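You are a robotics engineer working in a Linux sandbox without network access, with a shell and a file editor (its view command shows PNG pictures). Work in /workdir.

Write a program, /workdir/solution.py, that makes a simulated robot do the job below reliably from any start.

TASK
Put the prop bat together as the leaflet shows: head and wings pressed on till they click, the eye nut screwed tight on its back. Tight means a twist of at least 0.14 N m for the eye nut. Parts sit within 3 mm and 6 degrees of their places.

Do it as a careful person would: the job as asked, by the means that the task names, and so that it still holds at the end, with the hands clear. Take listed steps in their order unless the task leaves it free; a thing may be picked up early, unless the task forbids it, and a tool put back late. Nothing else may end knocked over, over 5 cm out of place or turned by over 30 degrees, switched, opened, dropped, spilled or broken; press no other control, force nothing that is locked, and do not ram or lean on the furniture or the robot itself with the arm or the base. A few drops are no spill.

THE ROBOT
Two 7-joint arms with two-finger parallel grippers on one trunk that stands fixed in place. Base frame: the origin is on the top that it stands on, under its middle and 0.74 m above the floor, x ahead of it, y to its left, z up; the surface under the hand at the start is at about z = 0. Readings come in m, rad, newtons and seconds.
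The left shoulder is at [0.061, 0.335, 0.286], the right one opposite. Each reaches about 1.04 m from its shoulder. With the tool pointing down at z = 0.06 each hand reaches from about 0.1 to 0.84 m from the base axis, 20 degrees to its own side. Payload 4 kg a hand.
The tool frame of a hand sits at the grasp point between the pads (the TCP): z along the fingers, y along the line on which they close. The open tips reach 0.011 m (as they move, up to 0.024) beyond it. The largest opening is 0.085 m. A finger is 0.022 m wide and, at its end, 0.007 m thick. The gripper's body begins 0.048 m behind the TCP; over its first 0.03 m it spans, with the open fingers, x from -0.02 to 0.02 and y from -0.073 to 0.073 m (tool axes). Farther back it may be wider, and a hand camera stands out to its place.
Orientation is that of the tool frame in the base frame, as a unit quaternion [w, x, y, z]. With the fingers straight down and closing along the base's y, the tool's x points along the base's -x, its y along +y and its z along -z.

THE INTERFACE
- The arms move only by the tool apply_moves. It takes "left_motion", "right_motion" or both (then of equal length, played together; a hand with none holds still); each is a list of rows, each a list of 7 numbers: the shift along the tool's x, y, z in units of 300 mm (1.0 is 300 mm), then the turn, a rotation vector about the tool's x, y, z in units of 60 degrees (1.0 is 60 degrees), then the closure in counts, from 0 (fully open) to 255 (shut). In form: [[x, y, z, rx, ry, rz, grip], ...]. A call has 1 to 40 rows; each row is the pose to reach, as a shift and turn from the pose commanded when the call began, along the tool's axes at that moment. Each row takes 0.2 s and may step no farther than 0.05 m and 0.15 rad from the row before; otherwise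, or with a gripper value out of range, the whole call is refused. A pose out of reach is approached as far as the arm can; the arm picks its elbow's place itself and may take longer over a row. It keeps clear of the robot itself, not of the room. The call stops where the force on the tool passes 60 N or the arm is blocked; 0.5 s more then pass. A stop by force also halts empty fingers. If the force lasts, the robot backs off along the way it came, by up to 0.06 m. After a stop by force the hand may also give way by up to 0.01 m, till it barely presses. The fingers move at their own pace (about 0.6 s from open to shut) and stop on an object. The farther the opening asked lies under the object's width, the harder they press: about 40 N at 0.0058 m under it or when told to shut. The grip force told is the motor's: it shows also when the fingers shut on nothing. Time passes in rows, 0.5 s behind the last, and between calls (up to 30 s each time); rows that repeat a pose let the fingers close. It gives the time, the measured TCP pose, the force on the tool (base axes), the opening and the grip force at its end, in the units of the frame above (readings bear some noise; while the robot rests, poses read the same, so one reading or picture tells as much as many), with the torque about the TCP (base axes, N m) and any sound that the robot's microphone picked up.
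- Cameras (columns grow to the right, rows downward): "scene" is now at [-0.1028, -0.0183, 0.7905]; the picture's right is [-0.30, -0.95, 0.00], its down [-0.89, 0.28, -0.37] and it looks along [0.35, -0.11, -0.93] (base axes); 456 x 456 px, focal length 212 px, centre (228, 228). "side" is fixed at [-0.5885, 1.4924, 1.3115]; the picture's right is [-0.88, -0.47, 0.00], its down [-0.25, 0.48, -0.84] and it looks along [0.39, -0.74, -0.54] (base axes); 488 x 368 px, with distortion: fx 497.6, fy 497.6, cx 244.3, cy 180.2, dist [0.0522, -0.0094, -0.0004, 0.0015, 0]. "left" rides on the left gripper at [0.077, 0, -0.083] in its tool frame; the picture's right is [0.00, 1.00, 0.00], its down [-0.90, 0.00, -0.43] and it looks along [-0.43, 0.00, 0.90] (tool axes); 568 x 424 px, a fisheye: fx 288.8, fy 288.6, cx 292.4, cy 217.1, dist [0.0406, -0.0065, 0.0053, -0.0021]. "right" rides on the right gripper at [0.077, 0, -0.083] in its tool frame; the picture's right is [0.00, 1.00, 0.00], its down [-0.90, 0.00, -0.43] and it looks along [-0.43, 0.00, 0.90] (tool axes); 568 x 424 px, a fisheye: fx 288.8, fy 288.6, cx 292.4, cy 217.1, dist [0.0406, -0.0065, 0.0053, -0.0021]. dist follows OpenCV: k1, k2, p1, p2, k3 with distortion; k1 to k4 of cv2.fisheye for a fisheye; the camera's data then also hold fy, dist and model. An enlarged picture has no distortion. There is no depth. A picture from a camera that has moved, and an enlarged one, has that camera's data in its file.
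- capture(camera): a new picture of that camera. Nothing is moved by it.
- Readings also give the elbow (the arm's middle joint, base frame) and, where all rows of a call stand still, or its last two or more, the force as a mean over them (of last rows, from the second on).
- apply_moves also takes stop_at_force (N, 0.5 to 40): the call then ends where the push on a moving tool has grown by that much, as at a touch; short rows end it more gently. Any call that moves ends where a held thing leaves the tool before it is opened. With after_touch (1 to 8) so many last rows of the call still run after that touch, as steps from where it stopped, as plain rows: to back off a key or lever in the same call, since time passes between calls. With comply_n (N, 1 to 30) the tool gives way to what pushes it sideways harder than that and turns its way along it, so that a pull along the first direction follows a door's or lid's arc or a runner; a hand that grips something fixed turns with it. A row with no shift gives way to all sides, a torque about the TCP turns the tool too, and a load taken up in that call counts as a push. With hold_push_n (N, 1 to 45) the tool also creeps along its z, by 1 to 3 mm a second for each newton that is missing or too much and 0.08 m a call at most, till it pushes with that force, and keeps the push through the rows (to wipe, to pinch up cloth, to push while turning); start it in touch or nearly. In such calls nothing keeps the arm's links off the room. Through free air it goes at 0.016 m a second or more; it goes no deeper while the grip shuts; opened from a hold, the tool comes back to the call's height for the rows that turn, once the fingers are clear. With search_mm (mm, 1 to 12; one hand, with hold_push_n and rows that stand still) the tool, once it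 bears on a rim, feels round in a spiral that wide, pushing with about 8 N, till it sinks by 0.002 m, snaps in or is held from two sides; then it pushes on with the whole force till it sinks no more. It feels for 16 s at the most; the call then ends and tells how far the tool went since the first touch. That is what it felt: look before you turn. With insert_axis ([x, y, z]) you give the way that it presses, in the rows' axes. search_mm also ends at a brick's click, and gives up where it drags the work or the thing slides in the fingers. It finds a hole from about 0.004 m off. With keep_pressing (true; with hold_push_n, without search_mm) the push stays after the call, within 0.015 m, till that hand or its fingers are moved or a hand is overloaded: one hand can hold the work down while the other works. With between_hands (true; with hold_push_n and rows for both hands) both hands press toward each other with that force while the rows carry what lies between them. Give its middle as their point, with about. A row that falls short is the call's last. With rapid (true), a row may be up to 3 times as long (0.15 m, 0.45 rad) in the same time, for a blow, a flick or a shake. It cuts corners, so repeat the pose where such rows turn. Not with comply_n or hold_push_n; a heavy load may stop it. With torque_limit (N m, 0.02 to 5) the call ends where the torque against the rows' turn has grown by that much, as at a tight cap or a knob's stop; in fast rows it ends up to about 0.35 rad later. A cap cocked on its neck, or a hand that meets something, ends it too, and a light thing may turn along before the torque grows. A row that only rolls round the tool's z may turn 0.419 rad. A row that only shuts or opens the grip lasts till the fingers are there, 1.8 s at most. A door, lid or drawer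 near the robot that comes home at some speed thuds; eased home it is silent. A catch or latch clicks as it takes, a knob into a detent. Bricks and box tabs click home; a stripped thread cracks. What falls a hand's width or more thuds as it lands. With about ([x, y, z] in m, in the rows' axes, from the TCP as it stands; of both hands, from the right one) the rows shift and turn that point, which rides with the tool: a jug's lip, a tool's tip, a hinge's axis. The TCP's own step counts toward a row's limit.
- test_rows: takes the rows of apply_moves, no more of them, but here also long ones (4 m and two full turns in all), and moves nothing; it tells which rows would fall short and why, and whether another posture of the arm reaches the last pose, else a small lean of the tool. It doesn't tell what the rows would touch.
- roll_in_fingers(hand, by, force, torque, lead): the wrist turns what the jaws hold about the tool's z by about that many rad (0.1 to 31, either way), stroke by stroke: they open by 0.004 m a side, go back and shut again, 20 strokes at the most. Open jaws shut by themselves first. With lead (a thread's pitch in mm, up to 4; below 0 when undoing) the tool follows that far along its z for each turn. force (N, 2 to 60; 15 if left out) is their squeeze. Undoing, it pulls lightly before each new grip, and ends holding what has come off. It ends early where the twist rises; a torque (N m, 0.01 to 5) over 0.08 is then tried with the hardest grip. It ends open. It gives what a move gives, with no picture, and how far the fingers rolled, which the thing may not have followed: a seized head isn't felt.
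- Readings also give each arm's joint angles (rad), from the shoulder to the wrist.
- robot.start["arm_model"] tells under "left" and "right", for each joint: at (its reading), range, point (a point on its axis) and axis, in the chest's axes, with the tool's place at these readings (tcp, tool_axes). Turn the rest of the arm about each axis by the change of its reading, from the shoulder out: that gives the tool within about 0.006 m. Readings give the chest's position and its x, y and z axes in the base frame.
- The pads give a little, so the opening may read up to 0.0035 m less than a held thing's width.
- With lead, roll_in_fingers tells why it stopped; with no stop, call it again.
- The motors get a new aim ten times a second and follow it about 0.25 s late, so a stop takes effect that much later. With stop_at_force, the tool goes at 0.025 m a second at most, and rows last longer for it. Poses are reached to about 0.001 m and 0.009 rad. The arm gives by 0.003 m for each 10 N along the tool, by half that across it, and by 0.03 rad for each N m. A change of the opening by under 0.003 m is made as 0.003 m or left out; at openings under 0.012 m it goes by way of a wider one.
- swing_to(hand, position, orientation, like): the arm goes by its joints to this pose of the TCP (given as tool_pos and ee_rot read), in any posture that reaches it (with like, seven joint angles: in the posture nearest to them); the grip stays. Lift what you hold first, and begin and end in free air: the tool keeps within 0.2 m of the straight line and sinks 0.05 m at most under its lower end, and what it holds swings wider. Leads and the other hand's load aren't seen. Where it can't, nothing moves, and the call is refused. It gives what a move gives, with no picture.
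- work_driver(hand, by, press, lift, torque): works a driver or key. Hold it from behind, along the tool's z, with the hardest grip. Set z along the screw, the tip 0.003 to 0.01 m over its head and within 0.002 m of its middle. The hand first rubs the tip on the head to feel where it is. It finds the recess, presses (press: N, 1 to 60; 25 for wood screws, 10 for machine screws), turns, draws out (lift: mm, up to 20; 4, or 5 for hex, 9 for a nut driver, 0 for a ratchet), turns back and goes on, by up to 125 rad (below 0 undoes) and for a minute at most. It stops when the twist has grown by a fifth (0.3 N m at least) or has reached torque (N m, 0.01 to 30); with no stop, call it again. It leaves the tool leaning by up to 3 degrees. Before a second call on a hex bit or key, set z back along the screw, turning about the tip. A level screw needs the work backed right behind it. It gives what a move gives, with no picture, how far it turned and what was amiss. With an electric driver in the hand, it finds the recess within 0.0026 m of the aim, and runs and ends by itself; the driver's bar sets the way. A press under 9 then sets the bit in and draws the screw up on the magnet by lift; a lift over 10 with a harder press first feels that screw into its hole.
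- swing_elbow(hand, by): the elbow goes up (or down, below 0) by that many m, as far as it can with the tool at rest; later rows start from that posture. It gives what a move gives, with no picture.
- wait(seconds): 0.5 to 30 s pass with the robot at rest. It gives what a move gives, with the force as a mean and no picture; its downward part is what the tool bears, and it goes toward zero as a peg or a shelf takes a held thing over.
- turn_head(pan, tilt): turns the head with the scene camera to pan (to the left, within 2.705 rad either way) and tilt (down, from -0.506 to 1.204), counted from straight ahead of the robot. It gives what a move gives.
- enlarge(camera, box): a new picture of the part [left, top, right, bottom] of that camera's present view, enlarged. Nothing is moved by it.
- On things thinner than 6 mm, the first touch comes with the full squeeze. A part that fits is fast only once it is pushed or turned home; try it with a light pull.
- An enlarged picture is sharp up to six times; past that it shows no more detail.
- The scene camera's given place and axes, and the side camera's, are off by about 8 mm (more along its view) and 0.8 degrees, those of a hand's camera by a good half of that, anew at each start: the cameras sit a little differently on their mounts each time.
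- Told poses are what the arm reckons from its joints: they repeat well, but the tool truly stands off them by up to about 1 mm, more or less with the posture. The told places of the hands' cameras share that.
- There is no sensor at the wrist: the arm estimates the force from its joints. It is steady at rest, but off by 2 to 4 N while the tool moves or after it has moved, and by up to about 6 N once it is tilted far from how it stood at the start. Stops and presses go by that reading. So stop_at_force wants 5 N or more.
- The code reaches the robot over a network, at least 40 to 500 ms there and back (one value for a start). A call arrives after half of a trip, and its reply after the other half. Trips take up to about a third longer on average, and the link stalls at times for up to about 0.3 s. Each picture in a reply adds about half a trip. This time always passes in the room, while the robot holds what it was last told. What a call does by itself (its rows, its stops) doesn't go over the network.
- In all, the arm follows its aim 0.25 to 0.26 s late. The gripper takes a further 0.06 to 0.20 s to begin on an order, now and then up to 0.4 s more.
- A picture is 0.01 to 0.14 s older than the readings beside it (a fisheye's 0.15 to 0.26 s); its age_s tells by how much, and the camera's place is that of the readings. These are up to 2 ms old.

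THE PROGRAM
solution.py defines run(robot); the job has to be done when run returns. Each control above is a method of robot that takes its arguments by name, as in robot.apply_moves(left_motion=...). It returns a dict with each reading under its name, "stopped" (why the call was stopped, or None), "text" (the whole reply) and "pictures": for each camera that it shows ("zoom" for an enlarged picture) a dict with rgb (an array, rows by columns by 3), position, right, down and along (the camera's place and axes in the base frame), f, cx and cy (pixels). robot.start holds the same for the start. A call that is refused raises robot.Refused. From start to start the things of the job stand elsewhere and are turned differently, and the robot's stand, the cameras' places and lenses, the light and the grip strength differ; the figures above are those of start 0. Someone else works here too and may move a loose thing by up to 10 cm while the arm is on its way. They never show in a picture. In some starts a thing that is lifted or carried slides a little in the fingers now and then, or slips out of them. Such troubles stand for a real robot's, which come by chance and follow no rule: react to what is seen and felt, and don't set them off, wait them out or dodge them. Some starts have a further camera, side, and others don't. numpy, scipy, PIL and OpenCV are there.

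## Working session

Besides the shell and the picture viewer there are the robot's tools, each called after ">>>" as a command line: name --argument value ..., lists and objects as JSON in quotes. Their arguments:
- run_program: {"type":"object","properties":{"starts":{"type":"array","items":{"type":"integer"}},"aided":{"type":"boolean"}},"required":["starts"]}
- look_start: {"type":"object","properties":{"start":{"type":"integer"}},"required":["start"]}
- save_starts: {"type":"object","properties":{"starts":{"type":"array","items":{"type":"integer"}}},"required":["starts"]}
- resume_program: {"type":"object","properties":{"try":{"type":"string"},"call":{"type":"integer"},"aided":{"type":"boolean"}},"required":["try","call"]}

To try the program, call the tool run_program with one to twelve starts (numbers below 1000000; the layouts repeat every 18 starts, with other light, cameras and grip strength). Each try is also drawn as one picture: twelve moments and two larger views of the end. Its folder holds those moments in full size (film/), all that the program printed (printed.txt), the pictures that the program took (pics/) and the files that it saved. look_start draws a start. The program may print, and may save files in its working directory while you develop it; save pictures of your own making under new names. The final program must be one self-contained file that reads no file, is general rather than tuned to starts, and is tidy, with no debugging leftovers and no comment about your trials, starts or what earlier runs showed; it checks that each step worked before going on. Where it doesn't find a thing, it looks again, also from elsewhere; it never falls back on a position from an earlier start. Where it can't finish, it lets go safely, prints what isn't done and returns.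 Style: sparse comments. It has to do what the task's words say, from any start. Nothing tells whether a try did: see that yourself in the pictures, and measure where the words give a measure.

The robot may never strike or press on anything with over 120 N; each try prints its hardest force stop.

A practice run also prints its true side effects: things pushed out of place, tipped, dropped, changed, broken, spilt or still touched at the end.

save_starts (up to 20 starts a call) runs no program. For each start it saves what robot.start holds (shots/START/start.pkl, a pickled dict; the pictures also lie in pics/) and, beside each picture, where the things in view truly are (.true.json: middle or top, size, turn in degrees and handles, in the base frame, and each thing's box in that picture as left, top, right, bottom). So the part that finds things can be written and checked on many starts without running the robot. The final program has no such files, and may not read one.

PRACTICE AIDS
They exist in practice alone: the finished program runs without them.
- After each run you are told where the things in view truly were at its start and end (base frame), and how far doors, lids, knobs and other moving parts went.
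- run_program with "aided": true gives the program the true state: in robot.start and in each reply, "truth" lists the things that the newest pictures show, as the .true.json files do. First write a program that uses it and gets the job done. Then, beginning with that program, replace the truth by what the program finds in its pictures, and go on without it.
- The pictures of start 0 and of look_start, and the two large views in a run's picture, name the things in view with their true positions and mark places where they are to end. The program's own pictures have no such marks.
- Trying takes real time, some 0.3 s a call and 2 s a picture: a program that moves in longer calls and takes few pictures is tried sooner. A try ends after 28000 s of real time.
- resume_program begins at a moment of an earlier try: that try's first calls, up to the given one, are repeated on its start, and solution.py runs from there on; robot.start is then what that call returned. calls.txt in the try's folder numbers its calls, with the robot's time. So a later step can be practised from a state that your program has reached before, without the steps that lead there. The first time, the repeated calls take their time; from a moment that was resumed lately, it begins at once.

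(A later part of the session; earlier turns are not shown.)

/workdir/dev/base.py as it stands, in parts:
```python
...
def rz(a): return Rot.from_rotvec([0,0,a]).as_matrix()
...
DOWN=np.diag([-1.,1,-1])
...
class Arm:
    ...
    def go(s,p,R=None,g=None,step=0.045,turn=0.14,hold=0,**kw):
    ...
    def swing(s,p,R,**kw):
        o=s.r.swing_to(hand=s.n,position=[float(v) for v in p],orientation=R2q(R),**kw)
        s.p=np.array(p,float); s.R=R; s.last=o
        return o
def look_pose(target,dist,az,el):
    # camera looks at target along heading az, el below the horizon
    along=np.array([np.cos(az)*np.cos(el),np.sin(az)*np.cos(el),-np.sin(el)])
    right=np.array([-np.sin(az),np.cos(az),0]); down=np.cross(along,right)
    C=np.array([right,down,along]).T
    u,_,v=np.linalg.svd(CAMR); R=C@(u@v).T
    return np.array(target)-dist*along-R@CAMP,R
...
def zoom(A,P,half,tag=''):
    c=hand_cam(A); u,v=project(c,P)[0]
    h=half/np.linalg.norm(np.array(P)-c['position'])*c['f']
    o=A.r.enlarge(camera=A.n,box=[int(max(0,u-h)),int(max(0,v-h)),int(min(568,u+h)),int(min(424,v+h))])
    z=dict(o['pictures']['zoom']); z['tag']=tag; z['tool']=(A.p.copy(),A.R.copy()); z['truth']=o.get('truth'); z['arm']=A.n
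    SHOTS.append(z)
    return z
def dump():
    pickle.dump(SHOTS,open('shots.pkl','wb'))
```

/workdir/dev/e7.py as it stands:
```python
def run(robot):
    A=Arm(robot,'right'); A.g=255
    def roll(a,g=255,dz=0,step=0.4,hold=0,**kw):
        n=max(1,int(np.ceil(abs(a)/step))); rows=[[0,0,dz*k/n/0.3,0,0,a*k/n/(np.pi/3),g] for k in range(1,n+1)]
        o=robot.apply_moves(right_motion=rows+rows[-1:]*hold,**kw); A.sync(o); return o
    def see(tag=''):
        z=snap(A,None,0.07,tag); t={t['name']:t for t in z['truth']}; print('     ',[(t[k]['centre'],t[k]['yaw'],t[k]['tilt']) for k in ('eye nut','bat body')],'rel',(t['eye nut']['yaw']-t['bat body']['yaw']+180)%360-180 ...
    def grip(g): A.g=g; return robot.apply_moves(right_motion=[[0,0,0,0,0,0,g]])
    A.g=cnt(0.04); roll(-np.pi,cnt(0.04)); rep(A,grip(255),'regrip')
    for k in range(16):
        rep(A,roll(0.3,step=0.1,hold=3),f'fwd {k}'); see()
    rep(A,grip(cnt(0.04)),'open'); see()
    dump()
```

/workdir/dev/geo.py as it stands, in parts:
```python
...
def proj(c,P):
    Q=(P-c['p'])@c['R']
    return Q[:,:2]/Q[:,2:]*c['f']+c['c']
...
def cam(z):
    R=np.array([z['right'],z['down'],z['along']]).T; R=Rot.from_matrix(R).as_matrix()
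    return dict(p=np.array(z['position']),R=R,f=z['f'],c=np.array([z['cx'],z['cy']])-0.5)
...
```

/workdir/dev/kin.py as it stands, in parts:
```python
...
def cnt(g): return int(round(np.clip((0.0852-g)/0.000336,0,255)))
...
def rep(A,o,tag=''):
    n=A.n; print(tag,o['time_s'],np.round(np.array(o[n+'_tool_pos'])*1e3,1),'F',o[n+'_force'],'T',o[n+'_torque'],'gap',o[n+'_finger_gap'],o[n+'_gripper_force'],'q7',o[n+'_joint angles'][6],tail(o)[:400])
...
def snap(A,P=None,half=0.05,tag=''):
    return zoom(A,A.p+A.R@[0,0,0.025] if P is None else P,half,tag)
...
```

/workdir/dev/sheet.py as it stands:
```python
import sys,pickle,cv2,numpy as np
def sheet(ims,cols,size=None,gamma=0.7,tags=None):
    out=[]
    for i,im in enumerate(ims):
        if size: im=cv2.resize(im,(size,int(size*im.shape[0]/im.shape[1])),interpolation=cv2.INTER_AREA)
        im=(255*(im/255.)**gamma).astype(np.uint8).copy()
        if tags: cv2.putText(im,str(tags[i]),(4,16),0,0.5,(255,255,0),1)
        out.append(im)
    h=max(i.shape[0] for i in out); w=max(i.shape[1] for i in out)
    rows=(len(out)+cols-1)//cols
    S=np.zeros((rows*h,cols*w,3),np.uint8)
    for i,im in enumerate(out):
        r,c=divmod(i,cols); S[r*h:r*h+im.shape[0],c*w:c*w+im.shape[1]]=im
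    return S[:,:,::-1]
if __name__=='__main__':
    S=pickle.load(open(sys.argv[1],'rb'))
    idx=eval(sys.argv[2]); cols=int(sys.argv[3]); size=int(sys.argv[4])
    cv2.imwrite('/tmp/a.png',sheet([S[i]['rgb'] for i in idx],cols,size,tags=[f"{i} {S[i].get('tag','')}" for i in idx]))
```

>>> resume_program --try "012_start1" --call 130 --aided true

```text
start 1: the program ran to its end; ended at 241 s after 36 calls; force stops 0; side effects: none; picture: runs/013_start1/film.png
truly, at the start (base frame, m): bat body middle [0.272, 0.119, 0.042], turned 90.0 degrees; bat head middle [0.348, -0.105, 0.016], turned 25.0 degrees; left bat wing middle [0.191, -0.168, 0.008], turned 129.0 degrees; right bat wing middle [0.361, -0.257, 0.008], turned 91.0 degrees; eye nut middle [0.425, -0.127, 0.006], turned -87.0 degrees; bat leaflet middle [0.605, 0.06, 0.133], turned -89.0 degrees; small headstone middle [0.33, 0.315, 0.044], turned -90.0 degrees
truly, at the end (base frame, m): bat body middle [0.263, 0.104, 0.042], turned -156.0 degrees; bat head middle [0.348, -0.105, 0.016], turned 25.0 degrees; left bat wing middle [0.191, -0.168, 0.008], turned 129.0 degrees; right bat wing middle [0.361, -0.257, 0.008], turned 91.0 degrees; eye nut middle [0.272, 0.108, 0.096], turned 113.0 degrees; finial middle [0.267, 0.287, 0.024], turned 90.0 degrees; finial middle [0.211, 0.287, 0.024], turned 90.0 degrees; small headstone middle [0.33, 0.315, 0.044], turned -90.0 degrees; finial middle [0.267, 0.345, 0.024], turned 90.0 degrees; finial middle [0.211, 0.345, 0.024], turned 90.0 degrees; bat leaflet middle [0.605, 0.06, 0.133], turned -89.0 degrees; tall picket middle [0.278, 0.697, 0.089], turned -90.0 degrees; fence cross rail middle [0.33, 0.52, 0.006],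 turned -90.0 degrees; short picket middle [0.222, 0.697, 0.074], turned -90.0 degrees; tall picket middle [0.278, 0.753, 0.089], turned -90.0 degrees; fence leaflet middle [0.613, 0.52, 0.133], turned -90.0 degrees
.0 q7 0.223 
      [([0.271, 0.108, 0.096], -58.0, 0), ([0.281, 0.109, 0.042], 7.0, 0)] rel -65.0 tool -58.3
fwd 5 213.8 [272.1 108.4 111.5] F [1.5, 2.8, -2.0] T [-0.2, -0.11, 0.07] gap 0.0059 28.1 q7 -0.044 
      [([0.272, 0.109, 0.096], -75.0, 0), ([0.282, 0.11, 0.042], 5.0, 0)] rel -80.0 tool -75.2
fwd 6 216.1 [271.9 108.4 111.4] F [-0.3, 1.2, -0.5] T [0.11, -0.04, 0.02] gap 0.0059 27.9 q7 -0.305 
      [([0.272, 0.109, 0.096], -92.0, 0), ([0.282, 0.108, 0.042], -8.0, 0)] rel -84.0 tool -92.6
fwd 7 218.3 [272.  108.1 111.5] F [0.4, 1.3, -2.1] T [0.0, 0.14, 0.01] gap 0.0059 28.3 q7 -0.571 
      [([0.272, 0.108, 0.096], -109.0, 0), ([0.282, 0.105, 0.042], -21.0, 0)] rel -88.0 tool -109.6
fwd 8 221.3 [272.  108.1 111.4] F [0.4, 0.3, -1.1] T [-0.1, 0.03, 0.06] gap 0.0059 27.8 q7 -0.826 
      [([0.272, 0.108, 0.096], -127.0, 0), ([0.281, 0.102, 0.042], -36.0, 0)] rel -91.0 tool -127.0
fwd 9 223.6 [272.  107.9 111.4] F [0.7, 0.8, -1.5] T [-0.21, 0.1, 0.01] gap 0.0059 28.3 q7 -1.086 
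      [([0.272, 0.108, 0.096], -144.0, 0), ([0.279, 0.1, 0.042], -53.0, 0)] rel -91.0 tool -144.1
fwd 10 226.6 [271.1 107.9 111.5] F [2.2, -0.6, -0.7] T [0.04, 0.2, 0.08] gap 0.0059 28.1 q7 -1.347 
      [([0.272, 0.108, 0.096], -161.0, 0), ([0.275, 0.098, 0.042], -70.0, 0)] rel -91.0 tool -161.2
fwd 11 228.9 [271.1 107.9 111.6] F [-0.2, -0.3, -1.5] T [0.06, 0.04, 0.02] gap 0.0059 27.7 q7 -1.593 
      [([0.272, 0.108, 0.096], -178.0, 0), ([0.272, 0.097, 0.042], -87.0, 0)] rel -91.0 tool -178.4
fwd 12 231.1 [271.5 108.7 111.9] F [-1.1, 1.3, -2.8] T [-0.17, -0.27, -0.13] gap 0.0059 28.4 q7 -1.833 
      [([0.272, 0.108, 0.096], 165.0, 0), ([0.269, 0.099, 0.042], -105.0, 0)] rel -90.0 tool 164.4
fwd 13 233.3 [271.4 108.4 111.7] F [-0.2, 1.4, -1.4] T [-0.09, 0.08, -0.08] gap 0.0059 27.7 q7 -2.089 
      [([0.272, 0.108, 0.096], 147.0, 0), ([0.266, 0.099, 0.042], -122.0, 0)] rel -91.0 tool 147.2
fwd 14 235.6 [271.7 108.3 111.7] F [-0.5, 1.1, -2.6] T [-0.18, -0.12, 0.01] gap 0.0059 27.9 q7 -2.33 
      [([0.272, 0.107, 0.096], 130.0, 0), ([0.264, 0.101, 0.042], -139.0, 0)] rel -91.0 tool 129.9
fwd 15 237.8 [271.7 108.7 111.7] F [0.8, 2.6, -1.0] T [-0.32, 0.09, -0.01] gap 0.0059 27.8 q7 -2.587 
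      [([0.272, 0.108, 0.096], 113.0, 0), ([0.262, 0.103, 0.042], -156.0, 0)] rel -91.0 tool 112.7
open 240.2 [271.7 108.3 111.8] F [1.7, 1.3, -0.2] T [-0.28, 0.23, 0.07] gap 0.04 0.0 q7 -2.587 
      [([0.272, 0.108, 0.096], 113.0, 0), ([0.263, 0.104, 0.042], -156.0, 0)] rel -91.0 tool 112.7
```

```bash
cd /workdir; head -14 runs/013_start1/printed.txt | cut -c1-200
```

```text
regrip 200.7 [271.3 108.9 112. ] F [-1.4, 2.5, -0.4] T [-0.09, -0.03, 0.05] gap 0.0059 28.3 q7 1.604 
fwd 0 202.6 [271.4 108.4 112.1] F [-2.3, 3.7, 0.1] T [-0.13, -0.15, -0.03] gap 0.0059 28.1 q7 1.326 
      [([0.27, 0.108, 0.096], 11.0, 0), ([0.281, 0.11, 0.042], 7.0, 0)] rel 4.0 tool 10.6
fwd 1 204.8 [271.6 108.4 111.9] F [0.2, 0.6, -0.6] T [-0.08, 0.24, 0.02] gap 0.0059 28.9 q7 1.045 
      [([0.27, 0.108, 0.096], -7.0, 0), ([0.281, 0.109, 0.042], 7.0, 0)] rel -14.0 tool -6.7
fwd 2 207.1 [271.4 108.5 111.8] F [0.6, 0.5, -1.7] T [-0.07, 0.11, 0.03] gap 0.0059 28.0 q7 0.763 
      [([0.27, 0.108, 0.096], -24.0, 0), ([0.281, 0.109, 0.042], 7.0, 0)] rel -31.0 tool -24.0
fwd 3 209.3 [271.3 108.3 111.7] F [-0.4, 1.6, 0.2] T [-0.19, -0.03, 0.01] gap 0.0059 28.2 q7 0.496 
      [([0.27, 0.108, 0.096], -41.0, 0), ([0.281, 0.109, 0.042], 7.0, 0)] rel -48.0 tool -41.1
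fwd 4 211.6 [271.2 108.1 111.7] F [-2.6, 0.1, -0.6] T [0.12, -0.16, -0.09] gap 0.0059 28.0 q7 0.223 
      [([0.271, 0.108, 0.096], -58.0, 0), ([0.281, 0.109, 0.042], 7.0, 0)] rel -65.0 tool -58.3
fwd 5 213.8 [272.1 108.4 111.5] F [1.5, 2.8, -2.0] T [-0.2, -0.11, 0.07] gap 0.0059 28.1 q7 -0.044 
      [([0.272, 0.109, 0.096], -75.0, 0), ([0.282, 0.11, 0.042], 5.0, 0)] rel -80.0 tool -75.2
fwd 6 216.1 [271.9 108.4 111.4] F [-0.3, 1.2, -0.5] T [0.11, -0.04, 0.02] gap 0.0059 27.9 q7 -0.305 
```

```bash
cd /workdir; tail -3 runs/013_start1/calls.txt; python3 - <<'E'
s=open('/workdir/dev/e7.py').read()
a=s.index("    A.g=cnt(0.04); roll(-np.pi")
s=s[:a]+'''    A.g=cnt(0.04); roll(-2*np.pi+0.01,cnt(0.04)); rep(A,grip(255),'regrip')
    for push in range(5):
        rep(A,roll(0,dz=0.003,step=0.1,hold=3),f'push'); 
        for k in range(3):
            rep(A,roll(0.2,step=0.05,hold=3),f'fwd {k}'); see()
    rep(A,roll(0,dz=-0.015,step=0.1,hold=3),f'ease');
    rep(A,grip(cnt(0.04)),'open'); see()
    dump()
'''
s=s.replace("z=snap(A,None,0.07,tag); t=","z=snap(A,None,0.07,tag); t=").replace("print('     ',[(t[k]['centre'],t[k]['yaw'],t[k]['tilt']) for k in ('eye nut','bat body')],","print('     ',t['eye nut']['centre'][2],t['bat body']['yaw'],t['bat body']['tilt'],")
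open('/workdir/dev/e7.py','w').write(s)
E
cat dev/base.py dev/kin.py dev/e7.py > solution.py
```

```text
164 238.0 s enlarge
165 240.2 s apply_moves
166 240.4 s enlarge
```

>>> resume_program --try "013_start1" --call 166 --aided true

```text
start 1: the program ran to its end; ended at 297 s after 40 calls; force stops 0; side effects: none; picture: runs/014_start1/film.png
truly, at the start (base frame, m): bat body middle [0.272, 0.119, 0.042], turned 90.0 degrees; bat head middle [0.348, -0.105, 0.016], turned 25.0 degrees; left bat wing middle [0.191, -0.168, 0.008], turned 129.0 degrees; right bat wing middle [0.361, -0.257, 0.008], turned 91.0 degrees; eye nut middle [0.425, -0.127, 0.006], turned -87.0 degrees; bat leaflet middle [0.605, 0.06, 0.133], turned -89.0 degrees; small headstone middle [0.33, 0.315, 0.044], turned -90.0 degrees
truly, at the end (base frame, m): bat body middle [0.275, 0.12, 0.042], turned 32.0 degrees; bat head middle [0.348, -0.105, 0.016], turned 25.0 degrees; left bat wing middle [0.191, -0.168, 0.008], turned 129.0 degrees; right bat wing middle [0.361, -0.257, 0.008], turned 91.0 degrees; eye nut middle [0.266, 0.115, 0.096], turned -60.0 degrees; finial middle [0.267, 0.287, 0.024], turned 90.0 degrees; finial middle [0.211, 0.287, 0.024], turned 90.0 degrees; small headstone middle [0.33, 0.315, 0.044], turned -90.0 degrees; finial middle [0.267, 0.345, 0.024], turned 90.0 degrees; finial middle [0.211, 0.345, 0.024], turned 90.0 degrees; bat leaflet middle [0.605, 0.06, 0.133], turned -89.0 degrees; tall picket middle [0.278, 0.697, 0.089], turned -90.0 degrees; fence cross rail middle [0.33, 0.52, 0.006], turned -90.0 degrees; short picket middle [0.222, 0.697, 0.074], turned -90.0 degrees; tall picket middle [0.278, 0.753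, 0.089], turned -90.0 degrees; fence leaflet middle [0.613, 0.52, 0.133], turned -90.0 degrees
0059 28.2 q7 2.613 
      0.096 -173.0 0 rel -96.0 tool 89.7
fwd 2 256.9 [271. 108. 111.] F [-1.2, -0.4, 3.9] T [0.04, -0.05, 0.32] gap 0.0059 28.2 q7 2.414 
      0.096 175.0 0 rel -96.0 tool 78.2
push 258.9 [271. 108. 111.] F [-1.4, -2.2, 9.7] T [0.0, -0.01, 0.33] gap 0.0059 28.2 q7 2.414 
fwd 0 261.1 [271.4 108.6 111. ] F [-0.5, 0.6, 9.0] T [0.1, -0.06, 0.46] gap 0.0063 28.3 q7 2.222 
      0.096 165.0 0 rel -96.0 tool 67.0
fwd 1 263.5 [271.3 108.6 110.8] F [-1.1, 1.3, 8.7] T [-0.03, -0.04, 0.46] gap 0.0063 28.3 q7 2.037 
      0.096 154.0 0 rel -96.0 tool 55.5
fwd 2 265.9 [271.2 108.6 110.5] F [-0.6, -0.8, 9.6] T [-0.1, -0.25, 0.35] gap 0.0063 28.1 q7 1.84 
      0.096 142.0 0 rel -96.0 tool 44.0
push 267.7 [271.2 108.6 110.5] F [-1.3, 0.3, 13.3] T [-0.15, -0.2, 0.36] gap 0.0063 27.9 q7 1.84 
fwd 0 269.8 [271.6 108.9 109.3] F [0.2, 0.7, 11.8] T [-0.25, -0.12, 0.4] gap 0.0067 28.3 q7 1.653 
      0.096 132.0 0 rel -96.0 tool 33.0
fwd 1 272.3 [271.4 109.  109.1] F [0.4, 0.4, 12.8] T [-0.24, -0.03, 0.41] gap 0.0067 28.7 q7 1.456 
      0.096 120.0 0 rel -95.0 tool 21.3
fwd 2 274.8 [271.3 108.6 109.1] F [0.5, -0.7, 12.5] T [-0.1, -0.15, 0.54] gap 0.0067 28.5 q7 1.258 
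      0.096 109.0 0 rel -96.0 tool 9.8
push 276.6 [271.3 108.6 109.1] F [0.2, -2.0, 17.9] T [-0.14, -0.15, 0.48] gap 0.0067 28.2 q7 1.258 
fwd 0 278.7 [271.6 109.  109.1] F [0.2, -2.0, 17.6] T [-0.25, -0.34, 0.58] gap 0.0078 28.5 q7 1.075 
      0.096 100.0 0 rel -96.0 tool -1.5
fwd 1 281.1 [271.6 109.2 109.1] F [0.0, -2.4, 18.5] T [-0.22, -0.23, 0.65] gap 0.0089 28.9 q7 0.883 
      0.096 92.0 0 rel -96.0 tool -12.9
fwd 2 283.6 [272.3 109.7 109.2] F [1.7, 1.8, 17.6] T [-0.43, -0.07, 0.5] gap 0.0092 28.9 q7 0.7 
      0.096 81.0 0 rel -96.0 tool -24.5
push 285.3 [272.3 109.7 109.2] F [1.5, 0.4, 23.3] T [-0.46, -0.01, 0.53] gap 0.0092 28.8 q7 0.698 
fwd 0 287.5 [273.2 109.1 108.8] F [2.2, -2.7, 23.8] T [-0.03, 0.01, 0.49] gap 0.0129 29.1 q7 0.513 
      0.096 80.0 0 rel -96.0 tool -35.9
fwd 1 289.9 [273.7 107.9 108.7] F [1.2, -5.0, 24.4] T [0.03, -0.27, 0.55] gap 0.0163 28.9 q7 0.326 
      0.096 80.0 0 rel -96.0 tool -47.4
fwd 2 292.3 [274.2 106.2 107.6] F [1.4, -9.3, 22.8] T [-0.03, -0.02, 0.56] gap 0.0192 29.1 q7 0.136 
      0.096 80.0 0 rel -96.0 tool -59.2
ease 294.9 [271.7 108.4 111.2] F [-0.7, 1.5, -2.0] T [-0.3, -0.17, -0.06] gap 0.0059 27.8 q7 0.122 
open 297.0 [271.7 108.3 112. ] F [0.0, 0.7, 0.5] T [-0.12, -0.21, 0.11] gap 0.04 0.1 q7 0.124 
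      0.096 32.0 0 rel -92.0 tool -60.0
```

```bash
cd /workdir; head -12 runs/014_start1/printed.txt | cut -c1-200
```

```text
regrip 248.4 [272.4 108.  111.4] F [1.5, 0.6, 1.5] T [0.05, -0.27, 0.17] gap 0.0059 27.9 q7 2.995 
push 249.9 [272.4 108.1 111.4] F [1.7, -1.5, 5.4] T [0.05, -0.2, 0.19] gap 0.0059 28.3 q7 2.995 
fwd 0 252.0 [271.1 107.6 111.1] F [-0.3, -0.8, 4.2] T [0.03, -0.08, 0.41] gap 0.0059 28.2 q7 2.803 
      0.096 -162.0 0 rel -96.0 tool 101.2
fwd 1 254.5 [271.3 108.1 111.1] F [-0.2, 0.3, 5.1] T [0.0, -0.12, 0.34] gap 0.0059 28.2 q7 2.613 
      0.096 -173.0 0 rel -96.0 tool 89.7
fwd 2 256.9 [271. 108. 111.] F [-1.2, -0.4, 3.9] T [0.04, -0.05, 0.32] gap 0.0059 28.2 q7 2.414 
      0.096 175.0 0 rel -96.0 tool 78.2
push 258.9 [271. 108. 111.] F [-1.4, -2.2, 9.7] T [0.0, -0.01, 0.33] gap 0.0059 28.2 q7 2.414 
fwd 0 261.1 [271.4 108.6 111. ] F [-0.5, 0.6, 9.0] T [0.1, -0.06, 0.46] gap 0.0063 28.3 q7 2.222 
      0.096 165.0 0 rel -96.0 tool 67.0
fwd 1 263.5 [271.3 108.6 110.8] F [-1.1, 1.3, 8.7] T [-0.03, -0.04, 0.46] gap 0.0063 28.3 q7 2.037 
```

```bash
cd /workdir; grep -h heard runs/01[0-4]*/printed.txt | head; cat > dev/e8.py <<'E'
def run(robot):
    global START; START=robot.start
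    A=Arm(robot,'right'); L=Arm(robot,'left')
    L.go([0.35,0.3,0.3],DOWN)
    A.go([0.35,-0.15,0.3],g=cnt(0.03))
    def shot(cam,P,half,tag,arm=None):
        if arm: return zoom(arm,np.array(P),half,tag)
    # right hand as a subject for the left camera
    for k,yaw in enumerate((0,np.pi/2)):
        A.go([0.35,-0.15,0.22],rz(yaw)@DOWN)
        p,R=look_pose([0.35,-0.15,0.30],0.40,-np.pi/2,0.1); swing(L,p,R)
        zoom(L,np.array([0.35,-0.15,0.30]),0.13,f'hand {k}'); print(A.last['right_tool_pos'],A.last['right_ee_rot'])
    L.go([0.35,0.3,0.35])
    A.go([0.4,-0.5,0.35])
    p,R=look_pose([0.0,0,0.2],0.5,-np.pi*0.72,0.25); swing(L,p,R); zoom(L,np.array([0,0,0.2]),0.28,'mast')
    swing(L,[0.3,0.5,0.4],DOWN)
    p,R=look_pose([0.05,-0.0,0.0],0.42,np.pi*0.6,1.2); swing(A,p,R); zoom(A,np.array([0,-0.0,0.]),0.2,'mast')
    dump()
E
cat dev/base.py dev/kin.py dev/e8.py > solution.py
```

```text
(no output)
```

>>> run_program --starts '[9]' --aided true

```text
start 9: the program ran to its end; ended at 50 s after 15 calls; force stops 0; side effects: none; picture: runs/015_start9/film.png
truly, at the start (base frame, m): bat body middle [0.277, 0.16, 0.042], turned 34.0 degrees; bat head middle [0.358, -0.043, 0.016], turned -77.0 degrees; left bat wing middle [0.163, -0.174, 0.008], turned -178.0 degrees; right bat wing middle [0.415, -0.159, 0.008], turned 1.0 degrees; eye nut middle [0.289, -0.273, 0.006], turned -6.0 degrees; bat leaflet middle [0.626, -0.155, 0.133], turned -91.0 degrees; small headstone middle [0.33, 0.315, 0.044], turned -90.0 degrees; finial middle [0.267, 0.287, 0.024], turned 90.0 degrees
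truly, at the end (base frame, m): bat body middle [0.277, 0.16, 0.042], turned 34.0 degrees; bat head middle [0.358, -0.043, 0.016], turned -77.0 degrees; left bat wing middle [0.163, -0.174, 0.008], turned -178.0 degrees; right bat wing middle [0.415, -0.159, 0.008], turned 1.0 degrees; eye nut middle [0.289, -0.273, 0.006], turned -6.0 degrees; tall picket middle [0.278, 0.697, 0.089], turned -90.0 degrees; short picket middle [0.222, 0.697, 0.074], turned -90.0 degrees; fence cross rail middle [0.33, 0.52, 0.006], turned -90.0 degrees; tall picket middle [0.278, 0.753, 0.089], turned -90.0 degrees; small headstone middle [0.33, 0.315, 0.044], turned -90.0 degrees; finial middle [0.267, 0.345, 0.024], turned 90.0 degrees; short picket middle [0.222, 0.753, 0.074], turned -90.0 degrees; finial middle [0.211, 0.345, 0.024], turned 90.0 degrees; finial middle [0.267, 0.287, 0.024], turned 90.0 degrees; fence leaflet middle [0.613, 0.52, 0.133], turned -90.0 degrees; finial middle [0.211, 0.287, 0.024], turned 90.0 degrees
swing [-0.25  0.1   0.    2.09 -0.99  1.44 -0.93] 0.0
[0.3493, -0.1502, 0.2201] [0.0, 0.001, 1.0, -0.001]
swing [-0.25  0.1   0.    2.09 -0.99  1.44 -0.93] 0.0
[0.3496, -0.1502, 0.22] [-0.001, 0.708, -0.707, 0.0]
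short 0.2438 [ 0.4  -0.5   0.35] right hand out of reach, approached as far as the arm can: row 4 (row 4: joint 6, 7 at its end (1 is at the shoulder); short by 0.035 m and 0.0 rad)
swing [-0.4   0.22  0.    1.92 -0.37  1.8  -0.41] 0.0
swing [-0.62 -0.05  0.    1.61  0.    1.58 -2.52] 0.0
swing [ 1.54 -0.06  0.    1.94  0.03  1.34 -2.8 ] 0.0
```

```bash
cd /workdir; python3 - <<'E'
import sys; sys.path.insert(0,'dev')
from geo import *
from sheet import sheet
import glob
S=pickle.load(open(sorted(glob.glob('runs/*_start9/shots.pkl'))[-1],'rb'))
ims=[]
for k,z in enumerate(S):
    im=z['rgb'].copy(); c=cam(z)
    if k<2:
        for dx in np.arange(-0.1,0.101,0.02):
            for dz in np.arange(-0.02,0.21,0.02):
                u=proj(c,np.array([[0.35+dx,-0.15,0.22+dz]]))[0]; cv2.circle(im,(int(u[0]),int(u[1])),3 if abs(dx)<1e-6 and abs(dz)<1e-6 else 1,(255,0,0),-1)
    else:
        for h in np.arange(0,0.5,0.05):
            u=proj(c,np.array([[0,0,h]]))[0]; cv2.circle(im,(int(u[0]),int(u[1])),2,(255,0,0),-1)
        for a in np.arange(0,6.28,0.2):
            u=proj(c,np.array([[0.06*np.cos(a),0.06*np.sin(a),0]]))[0]; cv2.circle(im,(int(u[0]),int(u[1])),1,(0,255,0),-1)
    ims.append(np.ascontiguousarray(im[::-1,::-1]))
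cv2.imwrite('/tmp/a.png',sheet(ims,2,568))
E
```

```text
(no output)
```

View /tmp/a.png

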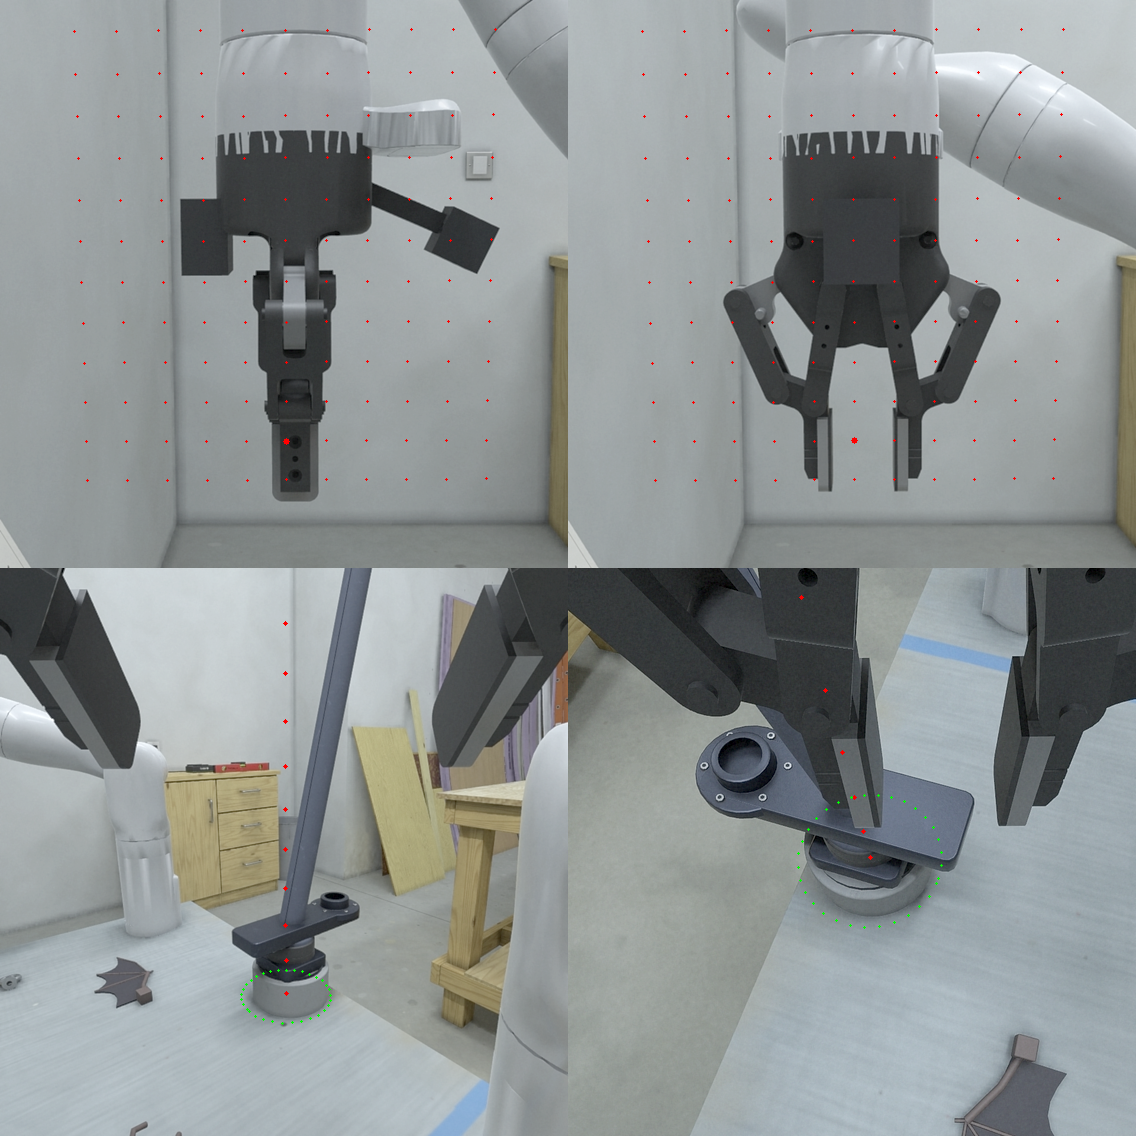

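```bash
cd /workdir && ls -la . dev runs | head -100 && wc -l dev/*.py
```

```text
.:
total 36
drwxr-xr-x  7 agent agent 4096 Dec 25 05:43 .
drwxr-xr-x 22 root  root  4096 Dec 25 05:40 ..
drwxr-xr-x  2 agent agent 4096 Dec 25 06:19 dev
drwxr-xr-x  2 agent agent 4096 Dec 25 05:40 pics
drwxr-xr-x 16 agent agent 4096 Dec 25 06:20 runs
drwxr-xr-x 20 agent agent 4096 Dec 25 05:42 shots
-rw-r--r--  1 agent agent 7540 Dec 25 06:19 solution.py
drwxr-xr-x  3 agent agent 4096 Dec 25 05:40 start0

dev:
total 76
drwxr-xr-x 2 agent agent 4096 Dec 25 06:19 .
drwxr-xr-x 7 agent agent 4096 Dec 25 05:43 ..
-rw-r--r-- 1 agent agent 3525 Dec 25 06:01 base.py
-rw-r--r-- 1 agent agent  977 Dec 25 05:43 e1.py
-rw-r--r-- 1 agent agent 1491 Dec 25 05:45 e2.py
-rw-r--r-- 1 agent agent 1452 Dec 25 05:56 e3.py
-rw-r--r-- 1 agent agent 1475 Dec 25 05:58 e4.py
-rw-r--r-- 1 agent agent 2056 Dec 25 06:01 e5.py
-rw-r--r-- 1 agent agent 2040 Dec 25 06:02 e6.py
-rw-r--r-- 1 agent agent 1034 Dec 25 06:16 e7.py
-rw-r--r-- 1 agent agent  898 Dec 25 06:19 e8.py
-rw-r--r-- 1 agent agent 4927 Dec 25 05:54 fitgeo.py
-rw-r--r-- 1 agent agent 4097 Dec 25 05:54 geo.pkl
-rw-r--r-- 1 agent agent 5854 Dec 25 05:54 geo.py
-rw-r--r-- 1 agent agent 3117 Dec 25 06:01 kin.py
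-rw-r--r-- 1 agent agent  920 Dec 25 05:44 sheet.py

runs:
total 64
drwxr-xr-x 16 agent agent 4096 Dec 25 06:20 .
drwxr-xr-x  7 agent agent 4096 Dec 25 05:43 ..
drwxr-xr-x  4 agent agent 4096 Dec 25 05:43 002_start0
drwxr-xr-x  4 agent agent 4096 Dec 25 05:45 003_start3
drwxr-xr-x  4 agent agent 4096 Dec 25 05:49 004_start11
drwxr-xr-x  4 agent agent 4096 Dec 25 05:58 005_start11
drwxr-xr-x  4 agent agent 4096 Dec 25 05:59 006_start11
drwxr-xr-x  4 agent agent 4096 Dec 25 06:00 007_start11
drwxr-xr-x  4 agent agent 4096 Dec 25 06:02 008_start1
drwxr-xr-x  4 agent agent 4096 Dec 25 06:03 009_start1
drwxr-xr-x  4 agent agent 4096 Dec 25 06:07 010_start1
drwxr-xr-x  4 agent agent 4096 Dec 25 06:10 011_start1
drwxr-xr-x  4 agent agent 4096 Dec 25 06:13 012_start1
drwxr-xr-x  4 agent agent 4096 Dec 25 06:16 013_start1
drwxr-xr-x  4 agent agent 4096 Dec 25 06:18 014_start1
drwxr-xr-x  4 agent agent 4096 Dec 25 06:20 015_start9
   72 dev/base.py
   16 dev/e1.py
   32 dev/e2.py
   19 dev/e3.py
   22 dev/e4.py
   27 dev/e5.py
   27 dev/e6.py
   16 dev/e7.py
   18 dev/e8.py
   74 dev/fitgeo.py
   98 dev/geo.py
   50 dev/kin.py
   18 dev/sheet.py
  489 total
```

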